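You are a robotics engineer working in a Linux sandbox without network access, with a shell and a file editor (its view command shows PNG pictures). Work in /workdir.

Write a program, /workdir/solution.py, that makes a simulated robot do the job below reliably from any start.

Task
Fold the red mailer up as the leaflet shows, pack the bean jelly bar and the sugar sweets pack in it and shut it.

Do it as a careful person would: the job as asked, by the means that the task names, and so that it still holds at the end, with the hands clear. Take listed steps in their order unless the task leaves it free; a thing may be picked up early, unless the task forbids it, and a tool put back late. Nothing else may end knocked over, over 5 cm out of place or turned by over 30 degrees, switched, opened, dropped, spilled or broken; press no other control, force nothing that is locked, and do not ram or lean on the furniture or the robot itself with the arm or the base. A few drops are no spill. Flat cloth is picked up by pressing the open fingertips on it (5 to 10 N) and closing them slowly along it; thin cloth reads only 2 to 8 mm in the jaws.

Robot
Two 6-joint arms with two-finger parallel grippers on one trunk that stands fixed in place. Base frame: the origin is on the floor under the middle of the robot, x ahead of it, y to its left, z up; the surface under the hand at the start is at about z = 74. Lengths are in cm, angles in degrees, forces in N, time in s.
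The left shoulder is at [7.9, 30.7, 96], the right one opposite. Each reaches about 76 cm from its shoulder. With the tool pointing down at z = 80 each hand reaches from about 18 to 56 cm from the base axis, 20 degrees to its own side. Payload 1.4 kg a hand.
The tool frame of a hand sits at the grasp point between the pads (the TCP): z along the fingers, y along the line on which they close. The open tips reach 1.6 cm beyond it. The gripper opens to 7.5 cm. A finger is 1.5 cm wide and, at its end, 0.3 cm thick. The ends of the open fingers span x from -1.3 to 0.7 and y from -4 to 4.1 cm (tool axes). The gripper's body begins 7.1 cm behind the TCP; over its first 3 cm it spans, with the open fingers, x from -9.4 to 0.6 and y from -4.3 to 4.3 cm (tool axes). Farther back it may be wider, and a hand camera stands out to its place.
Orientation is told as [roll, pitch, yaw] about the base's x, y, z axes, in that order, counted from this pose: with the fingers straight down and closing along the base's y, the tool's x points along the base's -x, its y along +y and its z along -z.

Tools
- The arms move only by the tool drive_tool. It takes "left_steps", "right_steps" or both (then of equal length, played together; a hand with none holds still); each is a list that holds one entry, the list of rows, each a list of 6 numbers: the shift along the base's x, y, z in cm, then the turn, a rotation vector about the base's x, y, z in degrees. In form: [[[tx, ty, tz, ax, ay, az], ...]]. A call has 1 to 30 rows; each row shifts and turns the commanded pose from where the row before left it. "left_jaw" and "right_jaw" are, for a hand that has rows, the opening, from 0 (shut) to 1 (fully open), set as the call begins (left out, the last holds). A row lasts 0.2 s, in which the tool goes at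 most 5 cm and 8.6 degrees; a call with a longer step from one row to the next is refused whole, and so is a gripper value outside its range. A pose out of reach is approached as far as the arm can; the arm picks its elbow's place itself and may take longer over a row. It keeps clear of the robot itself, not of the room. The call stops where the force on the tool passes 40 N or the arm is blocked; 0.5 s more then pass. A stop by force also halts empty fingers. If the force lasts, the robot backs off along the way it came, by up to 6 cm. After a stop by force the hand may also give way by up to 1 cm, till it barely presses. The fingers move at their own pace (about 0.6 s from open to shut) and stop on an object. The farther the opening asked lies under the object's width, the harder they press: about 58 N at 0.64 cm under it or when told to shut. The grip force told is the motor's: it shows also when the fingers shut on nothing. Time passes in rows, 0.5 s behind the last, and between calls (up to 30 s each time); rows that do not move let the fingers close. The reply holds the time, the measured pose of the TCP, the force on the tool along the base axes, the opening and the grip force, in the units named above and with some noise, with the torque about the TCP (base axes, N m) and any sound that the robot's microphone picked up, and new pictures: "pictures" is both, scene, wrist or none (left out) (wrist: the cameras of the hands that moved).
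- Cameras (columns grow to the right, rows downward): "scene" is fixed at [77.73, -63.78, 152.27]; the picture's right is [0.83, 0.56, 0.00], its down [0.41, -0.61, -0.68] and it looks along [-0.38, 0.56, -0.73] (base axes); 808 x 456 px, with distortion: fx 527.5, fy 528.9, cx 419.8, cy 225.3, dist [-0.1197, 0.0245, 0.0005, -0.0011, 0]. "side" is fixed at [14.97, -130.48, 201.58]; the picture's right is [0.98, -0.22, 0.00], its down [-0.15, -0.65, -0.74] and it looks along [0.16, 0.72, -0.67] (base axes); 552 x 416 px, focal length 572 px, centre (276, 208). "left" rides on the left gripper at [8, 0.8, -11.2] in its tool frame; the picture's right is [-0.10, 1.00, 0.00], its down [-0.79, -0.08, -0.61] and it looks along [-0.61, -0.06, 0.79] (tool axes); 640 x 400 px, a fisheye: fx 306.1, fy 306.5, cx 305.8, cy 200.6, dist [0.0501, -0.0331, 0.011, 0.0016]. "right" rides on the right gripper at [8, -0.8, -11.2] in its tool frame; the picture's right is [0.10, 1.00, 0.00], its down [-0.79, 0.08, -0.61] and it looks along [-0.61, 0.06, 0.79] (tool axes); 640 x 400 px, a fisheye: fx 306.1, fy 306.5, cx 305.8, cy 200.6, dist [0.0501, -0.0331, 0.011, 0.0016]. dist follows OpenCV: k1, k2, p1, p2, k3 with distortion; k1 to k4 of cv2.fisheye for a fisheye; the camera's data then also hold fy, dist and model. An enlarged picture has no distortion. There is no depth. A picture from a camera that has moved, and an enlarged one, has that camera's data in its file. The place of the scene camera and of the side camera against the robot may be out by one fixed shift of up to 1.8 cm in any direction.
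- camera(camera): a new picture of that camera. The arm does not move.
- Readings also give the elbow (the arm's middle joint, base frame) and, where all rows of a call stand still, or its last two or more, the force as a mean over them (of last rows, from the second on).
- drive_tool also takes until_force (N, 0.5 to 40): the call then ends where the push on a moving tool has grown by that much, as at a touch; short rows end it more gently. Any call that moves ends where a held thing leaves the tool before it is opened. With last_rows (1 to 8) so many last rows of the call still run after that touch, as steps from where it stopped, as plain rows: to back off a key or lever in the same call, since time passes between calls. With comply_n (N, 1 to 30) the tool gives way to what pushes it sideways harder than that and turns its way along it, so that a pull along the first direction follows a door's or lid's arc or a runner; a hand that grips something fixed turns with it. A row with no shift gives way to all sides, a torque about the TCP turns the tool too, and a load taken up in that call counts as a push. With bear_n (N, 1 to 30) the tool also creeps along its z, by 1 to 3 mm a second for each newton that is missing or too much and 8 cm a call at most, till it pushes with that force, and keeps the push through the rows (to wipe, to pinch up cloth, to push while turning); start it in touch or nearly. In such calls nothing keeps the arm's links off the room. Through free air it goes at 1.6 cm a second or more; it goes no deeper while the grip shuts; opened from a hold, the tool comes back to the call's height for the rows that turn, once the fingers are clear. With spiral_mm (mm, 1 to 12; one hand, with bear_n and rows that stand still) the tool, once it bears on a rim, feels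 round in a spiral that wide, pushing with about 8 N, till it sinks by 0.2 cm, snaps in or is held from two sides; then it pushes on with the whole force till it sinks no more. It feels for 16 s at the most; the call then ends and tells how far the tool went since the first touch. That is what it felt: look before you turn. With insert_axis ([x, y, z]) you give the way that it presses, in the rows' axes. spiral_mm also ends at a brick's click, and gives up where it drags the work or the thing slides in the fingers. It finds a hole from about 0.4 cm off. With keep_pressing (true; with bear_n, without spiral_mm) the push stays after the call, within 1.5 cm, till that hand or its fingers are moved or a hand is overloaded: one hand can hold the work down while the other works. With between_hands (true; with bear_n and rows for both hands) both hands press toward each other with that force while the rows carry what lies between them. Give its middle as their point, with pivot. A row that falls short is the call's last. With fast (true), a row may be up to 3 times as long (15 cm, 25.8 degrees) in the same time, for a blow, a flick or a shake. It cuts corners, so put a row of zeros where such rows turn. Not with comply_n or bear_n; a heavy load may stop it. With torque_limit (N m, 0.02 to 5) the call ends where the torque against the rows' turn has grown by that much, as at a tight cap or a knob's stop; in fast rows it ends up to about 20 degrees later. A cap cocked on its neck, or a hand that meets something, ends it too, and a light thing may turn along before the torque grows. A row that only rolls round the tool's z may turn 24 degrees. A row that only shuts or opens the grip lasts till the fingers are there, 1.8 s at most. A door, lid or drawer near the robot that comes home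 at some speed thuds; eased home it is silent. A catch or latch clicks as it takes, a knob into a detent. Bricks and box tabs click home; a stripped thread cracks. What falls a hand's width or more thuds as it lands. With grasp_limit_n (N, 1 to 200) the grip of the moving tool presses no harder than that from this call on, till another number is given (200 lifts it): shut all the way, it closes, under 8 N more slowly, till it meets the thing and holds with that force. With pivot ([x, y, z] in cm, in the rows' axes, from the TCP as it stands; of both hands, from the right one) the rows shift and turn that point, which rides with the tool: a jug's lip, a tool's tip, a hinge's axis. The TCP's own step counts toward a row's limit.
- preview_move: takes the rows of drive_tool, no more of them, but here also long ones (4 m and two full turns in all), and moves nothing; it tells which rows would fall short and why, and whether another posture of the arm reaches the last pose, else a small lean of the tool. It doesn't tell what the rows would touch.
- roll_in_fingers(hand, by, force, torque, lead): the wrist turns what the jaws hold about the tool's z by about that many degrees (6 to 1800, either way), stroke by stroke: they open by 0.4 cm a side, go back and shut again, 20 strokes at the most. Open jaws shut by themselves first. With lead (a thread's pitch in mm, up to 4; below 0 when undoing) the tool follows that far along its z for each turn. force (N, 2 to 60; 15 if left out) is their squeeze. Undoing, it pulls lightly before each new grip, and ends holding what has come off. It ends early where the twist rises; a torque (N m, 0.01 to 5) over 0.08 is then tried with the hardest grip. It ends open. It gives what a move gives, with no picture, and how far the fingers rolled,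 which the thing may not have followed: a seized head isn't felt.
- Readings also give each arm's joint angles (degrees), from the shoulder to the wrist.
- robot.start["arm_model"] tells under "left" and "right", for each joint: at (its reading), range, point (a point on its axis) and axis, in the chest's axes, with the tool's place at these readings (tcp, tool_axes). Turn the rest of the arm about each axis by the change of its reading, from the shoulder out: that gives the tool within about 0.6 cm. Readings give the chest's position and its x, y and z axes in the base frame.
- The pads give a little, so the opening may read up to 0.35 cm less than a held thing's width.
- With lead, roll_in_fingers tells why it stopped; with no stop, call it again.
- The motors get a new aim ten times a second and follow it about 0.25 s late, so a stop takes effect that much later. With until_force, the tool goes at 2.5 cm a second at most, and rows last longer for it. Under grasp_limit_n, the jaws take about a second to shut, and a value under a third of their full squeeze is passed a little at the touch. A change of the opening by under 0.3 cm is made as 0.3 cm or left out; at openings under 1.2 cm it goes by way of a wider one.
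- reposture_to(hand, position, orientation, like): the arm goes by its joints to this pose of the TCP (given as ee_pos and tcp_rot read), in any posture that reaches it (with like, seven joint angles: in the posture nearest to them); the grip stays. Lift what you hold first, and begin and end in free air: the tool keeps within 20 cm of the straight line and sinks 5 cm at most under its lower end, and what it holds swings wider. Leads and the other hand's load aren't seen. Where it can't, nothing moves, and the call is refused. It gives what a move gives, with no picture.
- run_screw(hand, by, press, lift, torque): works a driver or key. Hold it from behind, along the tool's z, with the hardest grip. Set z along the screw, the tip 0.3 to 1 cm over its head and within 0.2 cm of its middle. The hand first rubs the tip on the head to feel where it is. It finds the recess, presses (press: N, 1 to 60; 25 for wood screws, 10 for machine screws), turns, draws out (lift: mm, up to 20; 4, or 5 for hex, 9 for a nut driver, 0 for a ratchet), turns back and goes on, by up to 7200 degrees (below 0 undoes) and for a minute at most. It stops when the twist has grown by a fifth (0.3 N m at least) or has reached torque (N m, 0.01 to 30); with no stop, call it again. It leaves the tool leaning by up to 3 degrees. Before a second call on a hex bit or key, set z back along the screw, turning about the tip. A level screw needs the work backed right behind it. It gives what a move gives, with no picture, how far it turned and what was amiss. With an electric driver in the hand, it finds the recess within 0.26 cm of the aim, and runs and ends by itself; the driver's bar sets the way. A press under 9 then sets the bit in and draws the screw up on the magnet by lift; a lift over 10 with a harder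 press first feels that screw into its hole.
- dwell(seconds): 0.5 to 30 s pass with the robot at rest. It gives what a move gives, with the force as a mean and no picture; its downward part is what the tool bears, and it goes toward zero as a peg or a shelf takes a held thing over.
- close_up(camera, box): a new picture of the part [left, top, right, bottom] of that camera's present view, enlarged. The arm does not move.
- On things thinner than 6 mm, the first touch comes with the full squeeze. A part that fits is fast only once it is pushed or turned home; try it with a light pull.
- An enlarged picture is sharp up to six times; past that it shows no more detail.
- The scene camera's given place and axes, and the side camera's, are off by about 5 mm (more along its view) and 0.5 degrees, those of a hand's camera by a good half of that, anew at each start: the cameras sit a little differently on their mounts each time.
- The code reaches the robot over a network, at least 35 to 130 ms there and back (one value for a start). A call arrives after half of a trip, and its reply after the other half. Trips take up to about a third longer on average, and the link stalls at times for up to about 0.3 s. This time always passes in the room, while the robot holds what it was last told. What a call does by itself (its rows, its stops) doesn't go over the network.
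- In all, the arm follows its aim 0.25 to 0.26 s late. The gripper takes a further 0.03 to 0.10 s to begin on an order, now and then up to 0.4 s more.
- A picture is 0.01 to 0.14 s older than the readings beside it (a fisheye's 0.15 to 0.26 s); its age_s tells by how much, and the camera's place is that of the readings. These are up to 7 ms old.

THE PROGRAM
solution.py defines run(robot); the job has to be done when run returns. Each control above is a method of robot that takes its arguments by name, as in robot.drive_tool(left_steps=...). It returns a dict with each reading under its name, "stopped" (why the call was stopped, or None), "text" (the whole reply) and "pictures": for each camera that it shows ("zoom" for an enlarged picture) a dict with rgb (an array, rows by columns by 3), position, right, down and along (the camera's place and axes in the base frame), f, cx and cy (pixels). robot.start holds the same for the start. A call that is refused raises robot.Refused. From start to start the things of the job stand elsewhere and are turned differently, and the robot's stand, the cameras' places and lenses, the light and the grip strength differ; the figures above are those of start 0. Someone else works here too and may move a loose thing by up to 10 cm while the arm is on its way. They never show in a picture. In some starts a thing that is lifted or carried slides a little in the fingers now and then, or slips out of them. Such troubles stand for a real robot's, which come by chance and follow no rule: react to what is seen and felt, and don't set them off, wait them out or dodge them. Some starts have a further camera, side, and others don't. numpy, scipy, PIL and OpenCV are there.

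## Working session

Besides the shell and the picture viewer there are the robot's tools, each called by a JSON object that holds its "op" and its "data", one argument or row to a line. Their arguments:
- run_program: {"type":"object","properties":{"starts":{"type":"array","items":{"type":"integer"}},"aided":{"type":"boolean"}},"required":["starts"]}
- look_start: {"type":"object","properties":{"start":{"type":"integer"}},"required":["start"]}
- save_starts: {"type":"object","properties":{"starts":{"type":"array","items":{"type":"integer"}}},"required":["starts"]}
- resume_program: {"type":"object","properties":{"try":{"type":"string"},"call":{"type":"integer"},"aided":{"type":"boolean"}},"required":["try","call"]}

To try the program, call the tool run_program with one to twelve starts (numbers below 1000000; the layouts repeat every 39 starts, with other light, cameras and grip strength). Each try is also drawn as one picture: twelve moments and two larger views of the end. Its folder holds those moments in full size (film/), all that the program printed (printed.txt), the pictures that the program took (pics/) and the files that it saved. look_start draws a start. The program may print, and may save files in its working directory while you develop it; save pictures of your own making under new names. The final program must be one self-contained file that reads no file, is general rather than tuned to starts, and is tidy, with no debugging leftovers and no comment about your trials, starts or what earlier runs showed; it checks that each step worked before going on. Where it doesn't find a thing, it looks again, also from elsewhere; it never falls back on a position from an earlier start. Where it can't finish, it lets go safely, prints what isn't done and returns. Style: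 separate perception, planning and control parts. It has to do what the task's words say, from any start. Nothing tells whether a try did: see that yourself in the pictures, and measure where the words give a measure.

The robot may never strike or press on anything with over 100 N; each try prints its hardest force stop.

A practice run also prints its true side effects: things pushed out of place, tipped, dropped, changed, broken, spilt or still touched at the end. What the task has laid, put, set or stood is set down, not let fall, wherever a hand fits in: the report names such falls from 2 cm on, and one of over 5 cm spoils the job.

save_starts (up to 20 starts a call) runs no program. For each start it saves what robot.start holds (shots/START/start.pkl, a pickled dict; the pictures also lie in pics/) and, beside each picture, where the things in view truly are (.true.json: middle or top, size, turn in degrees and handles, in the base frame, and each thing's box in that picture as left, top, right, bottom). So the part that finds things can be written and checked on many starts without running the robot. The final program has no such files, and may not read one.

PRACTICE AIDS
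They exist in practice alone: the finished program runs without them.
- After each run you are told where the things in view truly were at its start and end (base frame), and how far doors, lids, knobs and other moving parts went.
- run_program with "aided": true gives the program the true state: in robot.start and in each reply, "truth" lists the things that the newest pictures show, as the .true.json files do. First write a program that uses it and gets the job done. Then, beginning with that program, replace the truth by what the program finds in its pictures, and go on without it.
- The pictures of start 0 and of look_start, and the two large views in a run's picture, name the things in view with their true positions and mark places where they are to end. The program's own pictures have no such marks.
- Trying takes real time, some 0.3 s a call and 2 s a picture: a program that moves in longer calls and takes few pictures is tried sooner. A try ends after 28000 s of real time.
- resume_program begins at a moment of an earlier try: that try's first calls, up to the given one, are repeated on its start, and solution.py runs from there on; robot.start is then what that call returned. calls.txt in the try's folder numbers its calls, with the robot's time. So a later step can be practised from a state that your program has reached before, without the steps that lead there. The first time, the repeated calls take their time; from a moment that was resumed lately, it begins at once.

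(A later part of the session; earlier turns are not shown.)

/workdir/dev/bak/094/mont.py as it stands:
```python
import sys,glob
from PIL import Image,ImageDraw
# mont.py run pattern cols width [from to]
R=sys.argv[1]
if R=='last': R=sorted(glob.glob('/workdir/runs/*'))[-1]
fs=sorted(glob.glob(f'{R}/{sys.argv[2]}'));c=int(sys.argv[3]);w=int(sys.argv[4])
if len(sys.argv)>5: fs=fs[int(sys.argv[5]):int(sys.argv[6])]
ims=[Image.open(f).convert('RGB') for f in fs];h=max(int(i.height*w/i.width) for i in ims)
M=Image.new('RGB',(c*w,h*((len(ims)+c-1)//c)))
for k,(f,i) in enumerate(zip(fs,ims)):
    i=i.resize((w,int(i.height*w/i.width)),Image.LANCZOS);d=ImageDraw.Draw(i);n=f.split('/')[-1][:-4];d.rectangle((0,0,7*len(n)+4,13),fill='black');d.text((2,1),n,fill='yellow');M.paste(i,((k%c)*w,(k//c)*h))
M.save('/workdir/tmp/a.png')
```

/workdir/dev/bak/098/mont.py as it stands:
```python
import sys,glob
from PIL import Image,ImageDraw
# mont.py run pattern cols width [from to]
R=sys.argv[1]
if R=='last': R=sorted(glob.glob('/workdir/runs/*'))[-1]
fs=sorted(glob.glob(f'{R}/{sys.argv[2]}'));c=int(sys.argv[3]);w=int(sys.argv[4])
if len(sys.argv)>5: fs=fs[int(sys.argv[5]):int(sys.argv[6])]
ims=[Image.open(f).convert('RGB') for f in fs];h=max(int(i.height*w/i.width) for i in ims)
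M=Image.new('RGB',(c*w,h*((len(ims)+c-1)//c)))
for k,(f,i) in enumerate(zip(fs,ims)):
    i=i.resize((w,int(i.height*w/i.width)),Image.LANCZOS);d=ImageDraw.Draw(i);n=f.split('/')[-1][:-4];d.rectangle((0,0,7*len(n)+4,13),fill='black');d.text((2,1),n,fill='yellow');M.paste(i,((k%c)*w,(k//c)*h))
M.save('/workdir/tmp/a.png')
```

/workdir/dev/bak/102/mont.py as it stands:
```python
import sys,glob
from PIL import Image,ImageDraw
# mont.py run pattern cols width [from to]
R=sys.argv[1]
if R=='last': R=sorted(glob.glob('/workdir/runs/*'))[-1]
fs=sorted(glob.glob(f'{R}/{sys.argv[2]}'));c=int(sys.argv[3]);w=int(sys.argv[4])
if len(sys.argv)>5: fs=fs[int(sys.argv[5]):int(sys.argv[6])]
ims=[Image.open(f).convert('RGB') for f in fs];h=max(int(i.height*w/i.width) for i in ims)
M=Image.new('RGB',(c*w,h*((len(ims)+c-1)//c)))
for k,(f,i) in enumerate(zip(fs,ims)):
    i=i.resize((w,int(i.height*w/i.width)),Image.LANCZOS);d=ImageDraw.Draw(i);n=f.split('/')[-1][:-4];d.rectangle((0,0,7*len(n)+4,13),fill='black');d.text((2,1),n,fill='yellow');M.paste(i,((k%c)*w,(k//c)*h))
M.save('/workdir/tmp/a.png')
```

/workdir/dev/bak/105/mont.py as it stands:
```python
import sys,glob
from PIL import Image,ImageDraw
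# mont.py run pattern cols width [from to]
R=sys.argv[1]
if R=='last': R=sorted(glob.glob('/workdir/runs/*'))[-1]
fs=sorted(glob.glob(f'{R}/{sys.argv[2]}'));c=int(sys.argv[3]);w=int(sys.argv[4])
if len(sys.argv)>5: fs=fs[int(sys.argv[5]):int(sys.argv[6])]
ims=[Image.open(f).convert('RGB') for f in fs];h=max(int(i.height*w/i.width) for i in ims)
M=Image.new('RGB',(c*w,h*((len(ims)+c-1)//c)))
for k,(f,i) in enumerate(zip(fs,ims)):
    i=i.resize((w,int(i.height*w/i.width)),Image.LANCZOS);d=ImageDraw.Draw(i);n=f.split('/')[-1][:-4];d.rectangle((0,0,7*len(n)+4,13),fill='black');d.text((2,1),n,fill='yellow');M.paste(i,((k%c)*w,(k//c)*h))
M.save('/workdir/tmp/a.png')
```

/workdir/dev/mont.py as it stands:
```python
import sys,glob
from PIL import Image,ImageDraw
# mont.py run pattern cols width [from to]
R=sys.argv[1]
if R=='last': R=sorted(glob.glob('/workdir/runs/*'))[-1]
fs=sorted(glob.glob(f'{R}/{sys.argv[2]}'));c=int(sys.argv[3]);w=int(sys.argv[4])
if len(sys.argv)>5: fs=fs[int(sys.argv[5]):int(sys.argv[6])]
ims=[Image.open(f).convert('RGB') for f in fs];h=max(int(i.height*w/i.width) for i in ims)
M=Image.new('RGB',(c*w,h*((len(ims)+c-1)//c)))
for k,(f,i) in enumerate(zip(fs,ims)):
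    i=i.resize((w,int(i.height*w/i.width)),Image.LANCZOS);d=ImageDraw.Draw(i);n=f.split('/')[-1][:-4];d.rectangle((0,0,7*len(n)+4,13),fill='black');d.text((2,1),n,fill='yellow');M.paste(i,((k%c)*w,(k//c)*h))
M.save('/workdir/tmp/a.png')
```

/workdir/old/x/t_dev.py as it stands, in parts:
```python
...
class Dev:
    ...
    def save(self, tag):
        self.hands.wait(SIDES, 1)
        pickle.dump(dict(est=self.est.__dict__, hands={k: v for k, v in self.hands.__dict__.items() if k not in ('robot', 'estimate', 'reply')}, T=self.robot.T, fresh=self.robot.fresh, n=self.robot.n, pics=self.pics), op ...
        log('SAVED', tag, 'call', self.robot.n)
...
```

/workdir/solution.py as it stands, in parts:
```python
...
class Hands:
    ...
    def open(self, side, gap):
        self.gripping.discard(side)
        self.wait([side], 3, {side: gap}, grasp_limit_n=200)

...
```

View /workdir/tmp/a1093.png

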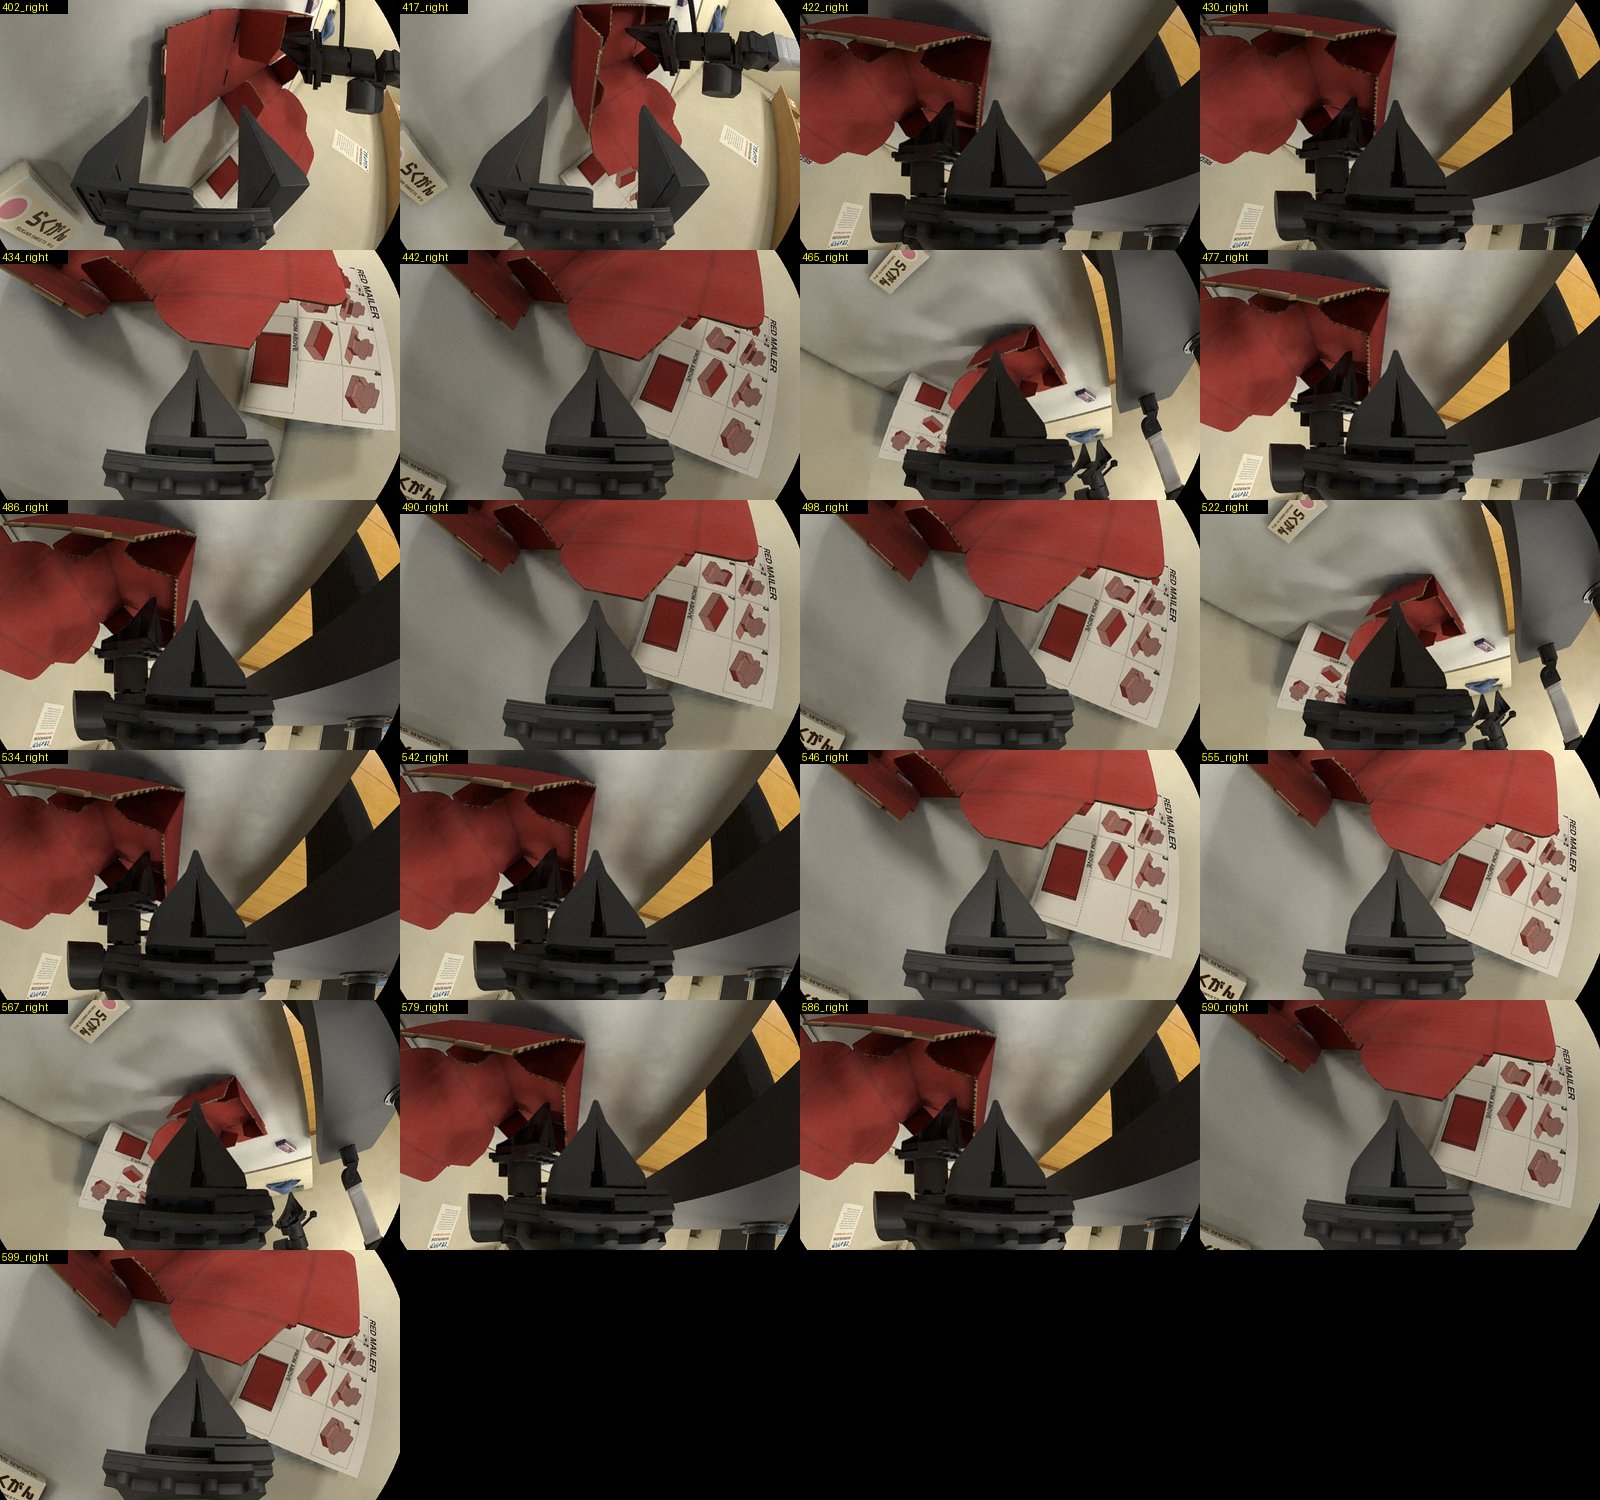

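```bash
cd /workdir; python3 dev/mont.py runs/105_start1100 'pics/[0-2][0-9][0-9]_zoom.png' 7 228; cp tmp/a.png tmp/a1100.png; grep -n "class Eyes" -A135 solution.py
```

```text
1592:class Eyes:
1593-    def __init__(self, robot, hands, estimate):
1594-        self.robot, self.hands, self.estimate = robot, hands, estimate
1595-        self.fixed = {name: Picture(data) for name, data in robot.start["pictures"].items() if name not in SIDES}
1596-        self.places, self.locked = {}, {"floor"}
1597-
1598-    def view(self, camera):
1599-        return View(camera, self.robot.camera(camera=camera)["pictures"][camera], self.hands.reply)
1600-
1601-    def enlarged(self, camera):
1602-        """The part of a fixed camera's view that the mailer is in."""
1603-        picture = self.fixed[camera]
1604-        points = placed(self.estimate.frames(), RING_PANEL, RING_POINT)[0]
1605-        pixels = picture.project(np.vstack([points + 6.0 * way for way in (EX, EY, EZ, -EX, -EY)]))
1606-        size = vec(picture.width, picture.height)
1607-        span = size * min(1.0, np.max(np.ptp(pixels, axis=0) / size))
1608-        low = np.clip((pixels.min(0) + pixels.max(0) - span) / 2, 0.0, size - span)
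1609-        reply = self.robot.close_up(camera=camera, box=[int(value) for value in (*low, *(low + span))])
1610-        return View(camera, reply["pictures"]["zoom"], self.hands.reply)
1611-
1612-    def update(self, views, silhouettes, starts):
1613-        """Fit the estimate from the best of some steps, or leave it as it is if the result does not match."""
1614-        estimate = self.estimate
1615-        before = estimate.pose, estimate.angles, estimate.tune, estimate.cov
1616-        (step, _), start = max(((silhouettes.climb(start, estimate.doubts()), start) for start in starts),
1617-                               key=lambda climb: climb[0][1] - RIVAL_MARGIN * np.any(climb[1]))
1618-        estimate.pose, estimate.angles = estimate.moved(start)
1619-        if estimate.fit(views, step - start) > 0.35 and Silhouettes(estimate, views).misfit() < 0.25:
1620-            return True
1621-        estimate.pose, estimate.angles, estimate.tune, estimate.cov = before
1622-        return False
1623-
1624-    def look(self, *sides, **rival):
1625-        """See how the mailer stands. Rival angles are tried as well as the expected ones."""
1626-        views = [self.enlarged(camera) for camera in self.fixed] + [self.view(side) for side in sides]
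1627-        loose = [name not in self.locked for name in NAMES] & (self.estimate.doubts()[3:] < 2.0)
1628-        self.estimate.loosen(np.r_[0.6, 0.6, 2.0, 1.5 * loose])
1629-        change = np.r_[0.0, 0.0, 0.0, [rival.get(name, angle) - angle for name, angle in self.estimate.angles.items()]]
1630-        starts = [0.0 * change] + [change] * bool(rival)
1631-        if not self.update(views, Silhouettes(self.estimate, views), starts):
1632-            self.search(((12.0, 12.0), 45.0), ((20.0, 32.0), 180.0))
1633-
1634-    def search(self, *ranges):
1635-        """Seek the mailer with all cameras, within ever wider ranges of shift and turn."""
1636-        views = [self.view(camera) for camera in (*self.fixed, *SIDES)]
1637-        self.estimate.expect_at(self.estimate.pose, 2.0, 8.0)
1638-        silhouettes = Silhouettes(self.estimate, views)
1639-        if not any(self.update(views, silhouettes, [silhouettes.search(*span)]) for span in ranges):
1640-            raise Mishap("the mailer is not seen")
1641-
1642-    def tune(self, side):
1643-        """Learn an arm's errors from its camera's view of the resting blank."""
1644-        self.estimate.fit([self.view(side)], 0.0 * GRAIN, 9)
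1645-
1646-    def find(self, item, cameras, centre=(48.0, 0.0), reach=54.0, like_enough=0.66, ground=TABLE_GREY):
1647-        """Whether one of some cameras sees the item; the first that does gives its place."""
1648-        for camera in cameras:
1649-            likeness, pose = find_item(item, ground, self.estimate, self.view(camera), centre, reach)
1650-            if likeness > like_enough:
1651-                self.places[item] = pose
1652-                return True
1653-        return False
1654-
1655-
1656-# ----------------------------------------------------------------------------
1657-# The job: each step is tried until the pictures show that it has worked
1658-# ----------------------------------------------------------------------------
1659-RAISED = 38.0
1660-UPRIGHT = {"back": 88.0, "lid": 4.0, "tuck": 0.0}
1661-SPRUNG = {"outerR": 52.0, "rimR": 45.0, "innerR": 68.0}
1662-
1663-
1664-class Crew:
1665-    """What the steps share: coming to the work, holding it, leaving it and trying again."""
1666-
1667-    def __init__(self, robot):
1668-        self.estimate = Estimate()
1669-        self.hands = Hands(robot, self.estimate)
1670-        self.eyes = Eyes(robot, self.hands, self.estimate)
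1671-        self.holder, self.holding, self.way_out = None, None, None
1672-        self.fell_short = False
1673-
1674-    @property
1675-    def pose(self):
1676-        return self.estimate.pose
1677-
1678-    def angle(self, name, side="right"):
1679-        return self.estimate.angles[named(side, name)]
1680-
1681-    def expect(self, side, doubt, **angles):
1682-        self.estimate.expect(doubt, **{named(side, name): angle for name, angle in angles.items()})
1683-
1684-    def persist(self, what, act, done, tries=3):
1685-        """Act, with the number of the try, until done."""
1686-        self.fell_short = False
1687-        for count in range(tries):
1688-            if done():
1689-                return
1690-            try:
1691-                act(count)
1692-            except Mishap as mishap:
1693-                self.fell_short = isinstance(mishap, OutOfReach)
1694-                self.back_off()
1695-                self.estimate.loosen(np.r_[1.5, 1.5, 5.0, [12.0 * (name not in self.eyes.locked) for name in NAMES]])
1696-                self.eyes.look(*SIDES)
1697-        if not done():
1698-            raise GiveUp(what)
1699-
1700-    def travel(self, side, goal, gap=None):
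1701-        boxes = [(item.outline(pose).min(0), item.outline(pose).max(0) + item.size[2] * EZ)
1702-                 for item, pose in self.eyes.places.items()]
1703-        self.hands.travel(side, goal, gap, boxes)
1704-
1705-    def is_parked(self, side):
1706-        return np.linalg.norm(self.hands.miss(side, parked(side))) < 3.0
1707-
1708-    def park(self, *sides):
1709-        for side in sides:
1710-            if not self.is_parked(side):
1711-                self.travel(side, parked(side))
1712-
1713-    def come_to(self, side, gap, plan):
1714-        """Go to the first goal of a plan, look, and follow the plan as it then stands."""
1715-        for _ in range(3):
1716-            self.travel(side, plan()[0], gap)
1717-            self.eyes.look(side)
1718-            if np.linalg.norm(self.hands.miss(side, plan()[0])) < 2.0:
1719-                break
1720-        self.hands.move({side: plan()}, 1.3, hold=1)
1721-        self.hands.settle(side)
1722-        if np.linalg.norm(self.hands.miss(side, plan()[-1])) > 1.3:
1723-            raise Mishap("the hand is held up on its way in")
1724-
1725-    def leave(self, side, gap=None, shift=None):
1726-        """Let go, draw the hand back (or shift it in the mailer's frame) and park it."""
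1727-        here = Goal(self.hands.aim(side))
```

View /workdir/tmp/a1100.png

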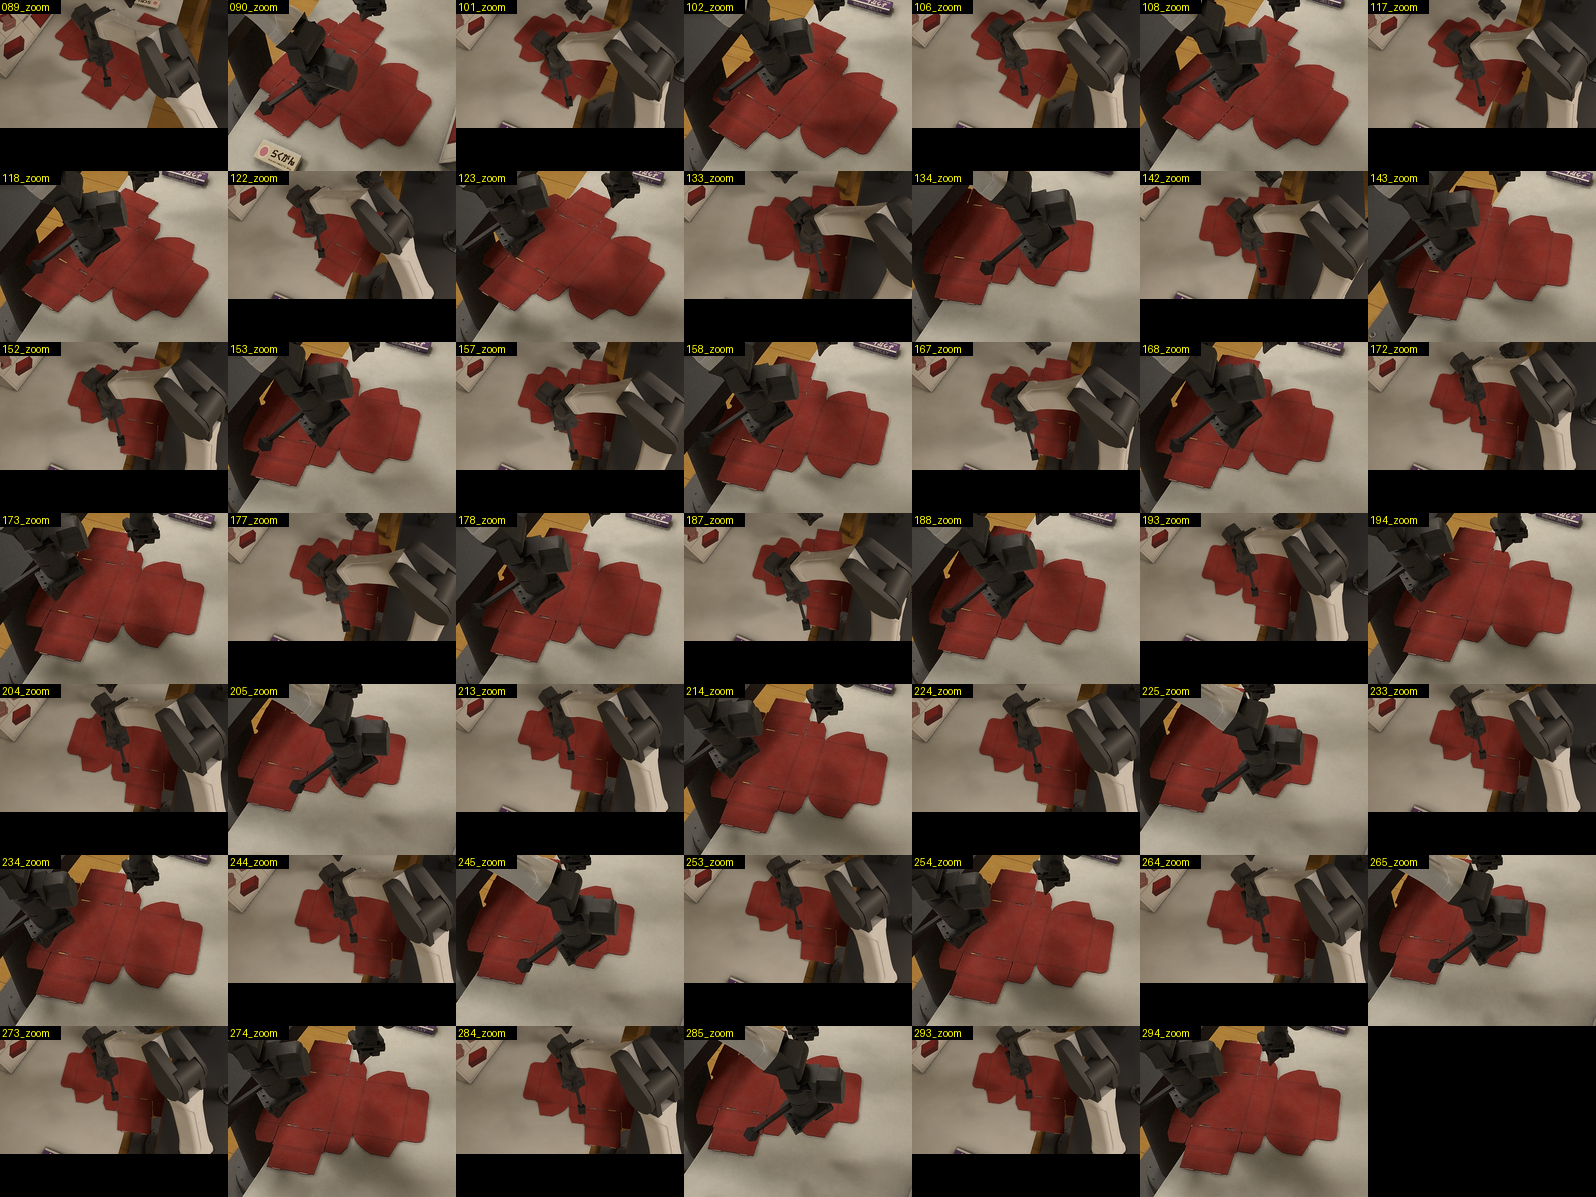

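```bash
cd /workdir; python3 - <<'E'
import glob
from PIL import Image,ImageDraw
def sheet(fs,c,w,out):
    ims=[Image.open(f).convert('RGB') for f in fs];h=max(int(i.height*w/i.width) for i in ims)
    M=Image.new('RGB',(c*w,h*((len(ims)+c-1)//c)))
    for k,(f,i) in enumerate(zip(fs,ims)):
        i=i.resize((w,int(i.height*w/i.width)));d=ImageDraw.Draw(i);n=f.split('/')[-1][:-4];d.rectangle((0,0,7*len(n)+4,13),fill='black');d.text((2,1),n,fill='yellow');M.paste(i,((k%c)*w,(k//c)*h))
    M.save(out)
num=lambda f:int(f.split('/')[-1][:3])
fs=[f for f in sorted(glob.glob('runs/105_start1093/pics/*.png')) if 440<=num(f)<=466 or 496<=num(f)<=522]
sheet(fs,6,270,'tmp/a1093.png')
fs=[f for f in sorted(glob.glob('runs/105_start1100/pics/*.png')) if 195<=num(f)<=216 and 'zoom' not in f]
sheet(fs,3,520,'tmp/a1100.png')
E
sed -n 395,432p runs/105_start1093/calls.txt | tr '\n' ';'; echo; sed -n 180,215p runs/105_start1100/calls.txt | tr '\n' ';'; grep -n "^DRAG_\|^TURNING\|^PIVOT\|^BLANK" solution.py; sed -n 1735,1790p solution.py; grep -n "def hold_on_lid" -A14 solution.py
```

```text
395 754.5 s close_up;396 754.6 s close_up;397 754.7 s camera;398 759.3 s drive_tool;399 762.2 s drive_tool;400 763.6 s drive_tool;401 767.1 s drive_tool;402 770.1 s drive_tool;403 770.1 s close_up;404 770.2 s close_up;405 770.3 s camera;406 771.5 s drive_tool;407 772.2 s drive_tool;408 773.6 s drive_tool;409 774.4 s drive_tool;410 775.1 s drive_tool;411 776.3 s drive_tool;412 777.1 s drive_tool;413 777.9 s drive_tool;414 779.0 s drive_tool;415 782.8 s drive_tool;416 782.8 s close_up;417 782.9 s close_up;418 783.0 s camera;419 783.0 s camera;420 788.4 s drive_tool;421 788.5 s close_up;422 788.5 s close_up;423 788.6 s camera;424 791.0 s drive_tool;425 792.0 s drive_tool;426 792.9 s drive_tool;427 796.9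 s drive_tool;428 799.8 s drive_tool;429 799.8 s close_up;430 799.9 s close_up;431 800.0 s camera;432 802.1 s drive_tool;
180 220.0 s camera;181 220.4 s camera;182 220.4 s camera;183 220.5 s camera;184 220.6 s camera;185 223.4 s drive_tool;186 223.4 s close_up;187 223.5 s close_up;188 223.6 s camera;189 223.6 s camera;190 225.9 s drive_tool;191 226.9 s drive_tool;192 227.8 s drive_tool;193 234.5 s drive_tool;194 236.7 s drive_tool;195 239.3 s drive_tool;196 239.3 s close_up;197 239.4 s close_up;198 239.5 s camera;199 239.5 s camera;200 239.9 s camera;201 240.0 s camera;202 240.1 s camera;203 240.1 s camera;204 243.2 s drive_tool;205 243.2 s close_up;206 243.3 s close_up;207 243.3 s camera;208 243.4 s camera;209 245.5 s drive_tool;210 246.4 s drive_tool;211 247.4 s drive_tool;212 254.1 s drive_tool;213 256.3 s drive_tool;214 259.1 s drive_tool;215 259.1 s close_up;817:DRAG_FORCE, DRAG_PLAY, DRAG_NEAREST = 8.0, 2.5, 26.5
826:TURNING_SPOT, PIVOT, TURNING_ROOM = vec(36.5, 0.0, TABLE + CARD), vec(0.0, 5.7, CARD), 63.5
827:BLANK_POSE = on_table(39.6, -6.7, 57.0)
        self.park(side)

    def release(self):
        if self.holder:
            side, self.holder, self.holding = self.holder, None, None
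            self.leave(side, **self.way_out)

    def free_hands(self):
        self.park(*(side for side in SIDES if side != self.holder))
        self.release()

    def back_off(self):
        """Get both hands clear, from wherever they were stopped."""
        for side in sorted(SIDES, key=lambda side: side == self.holder):
            for _ in range(3):
                if not self.is_parked(side):
                    with suppress(Mishap):
                        gap = self.hands.gap(side)
                        self.hands.ease(side)
                        self.leave(side, min(OPENING, gap + 2.0) if gap > 0.1 else None)
            with suppress(Mishap):
                self.park(side)
        self.holder = self.holding = None

    def begin_hold(self, side, how, **way_out):
        """Whether a hand has yet to take up a hold; if so, both hands are freed for it."""
        if self.holding == (side, how):
            return False
        self.free_hands()
        self.holder, self.holding, self.way_out = side, (side, how), way_out
        return True

    def press(self, side, place, force=22.0, **way_out):
        if self.begin_hold(side, place, **way_out):
            self.come_to(side, 0.0, lambda: place(self.pose, side).raised(0.7).from_behind(5.0))
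            goal = place(self.pose, side)
            self.hands.move({side: [goal, goal.giving(-force * EZ)]}, 0.8, hold=1)

    def grip_card(self, side, plan):
        self.come_to(side, 5.5, lambda: plan().from_behind(5.0))
        self.hands.grip(side, 58)
        if not 0.08 < self.hands.gap(side) < 0.6:
            raise Mishap("the card is not in the fingers")

    def fold(self, side, push, short, top, stand_off, stride, seconds):
        """Push a flap round to an angle and let it spring back; returns the angle that it had, by its name."""
        def goal(angle, load=0.0):
            return push.goal(self.pose, side, self.estimate.angles, angle, load)

        self.come_to(side, 0.0, lambda: goal(self.angle(push.hinge, side) - short).from_behind(stand_off))
        rest = self.angle(push.hinge, side)
        route = [goal(a, 0.02 + 0.8 * strain(a, rest)) for a in np.linspace(rest, top, 2 + int((top - rest) / stride))]
        self.hands.push(side, route + route[-1:], 3.0)
        self.hands.dwell(seconds)
        end = max(set_after(top) + 6.0 * (seconds > 0), rest + 8.0)
        back = [goal(a, 0.6 * strain(a, end)) for a in np.linspace(top, end - 20.0, 7)[1:]]
1174:def hold_on_lid(pose, side, angles, **changes):
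1175-    """The grip on the tuck flap from the side, with the jaws upright however far the lid leans back."""
1176-    place = apply(own_frames(side, angles, **changes)["tuck"], (5.0, TUCK_END - 2.2, CARD / 2))
1177-    return Stage(pose, side).goal(place, (-1.7, -0.03, -1.0), EX, GRASP)
1178-
1179-
1180-def hold_behind(pose, side):
1181-    """The fingertips on the table as a stop behind the back wall."""
1182-    return Stage(pose, side).goal((3.0, HALF_DEPTH + 0.8, 0.0), (-0.8, -0.35, -1.0), EX)
1183-
1184-
1185-# -- front wall, back wall and ears
1186-EAR_PUSH = {
1187-    "front": Push("front_earR", (14.9, -9.8), YIELD["ear"],
1188-                  [(-15, -0.1, 0.35, -62), (70, -0.7, 0.31, -48), (156, -1.04, -0.05, -55)]),
```

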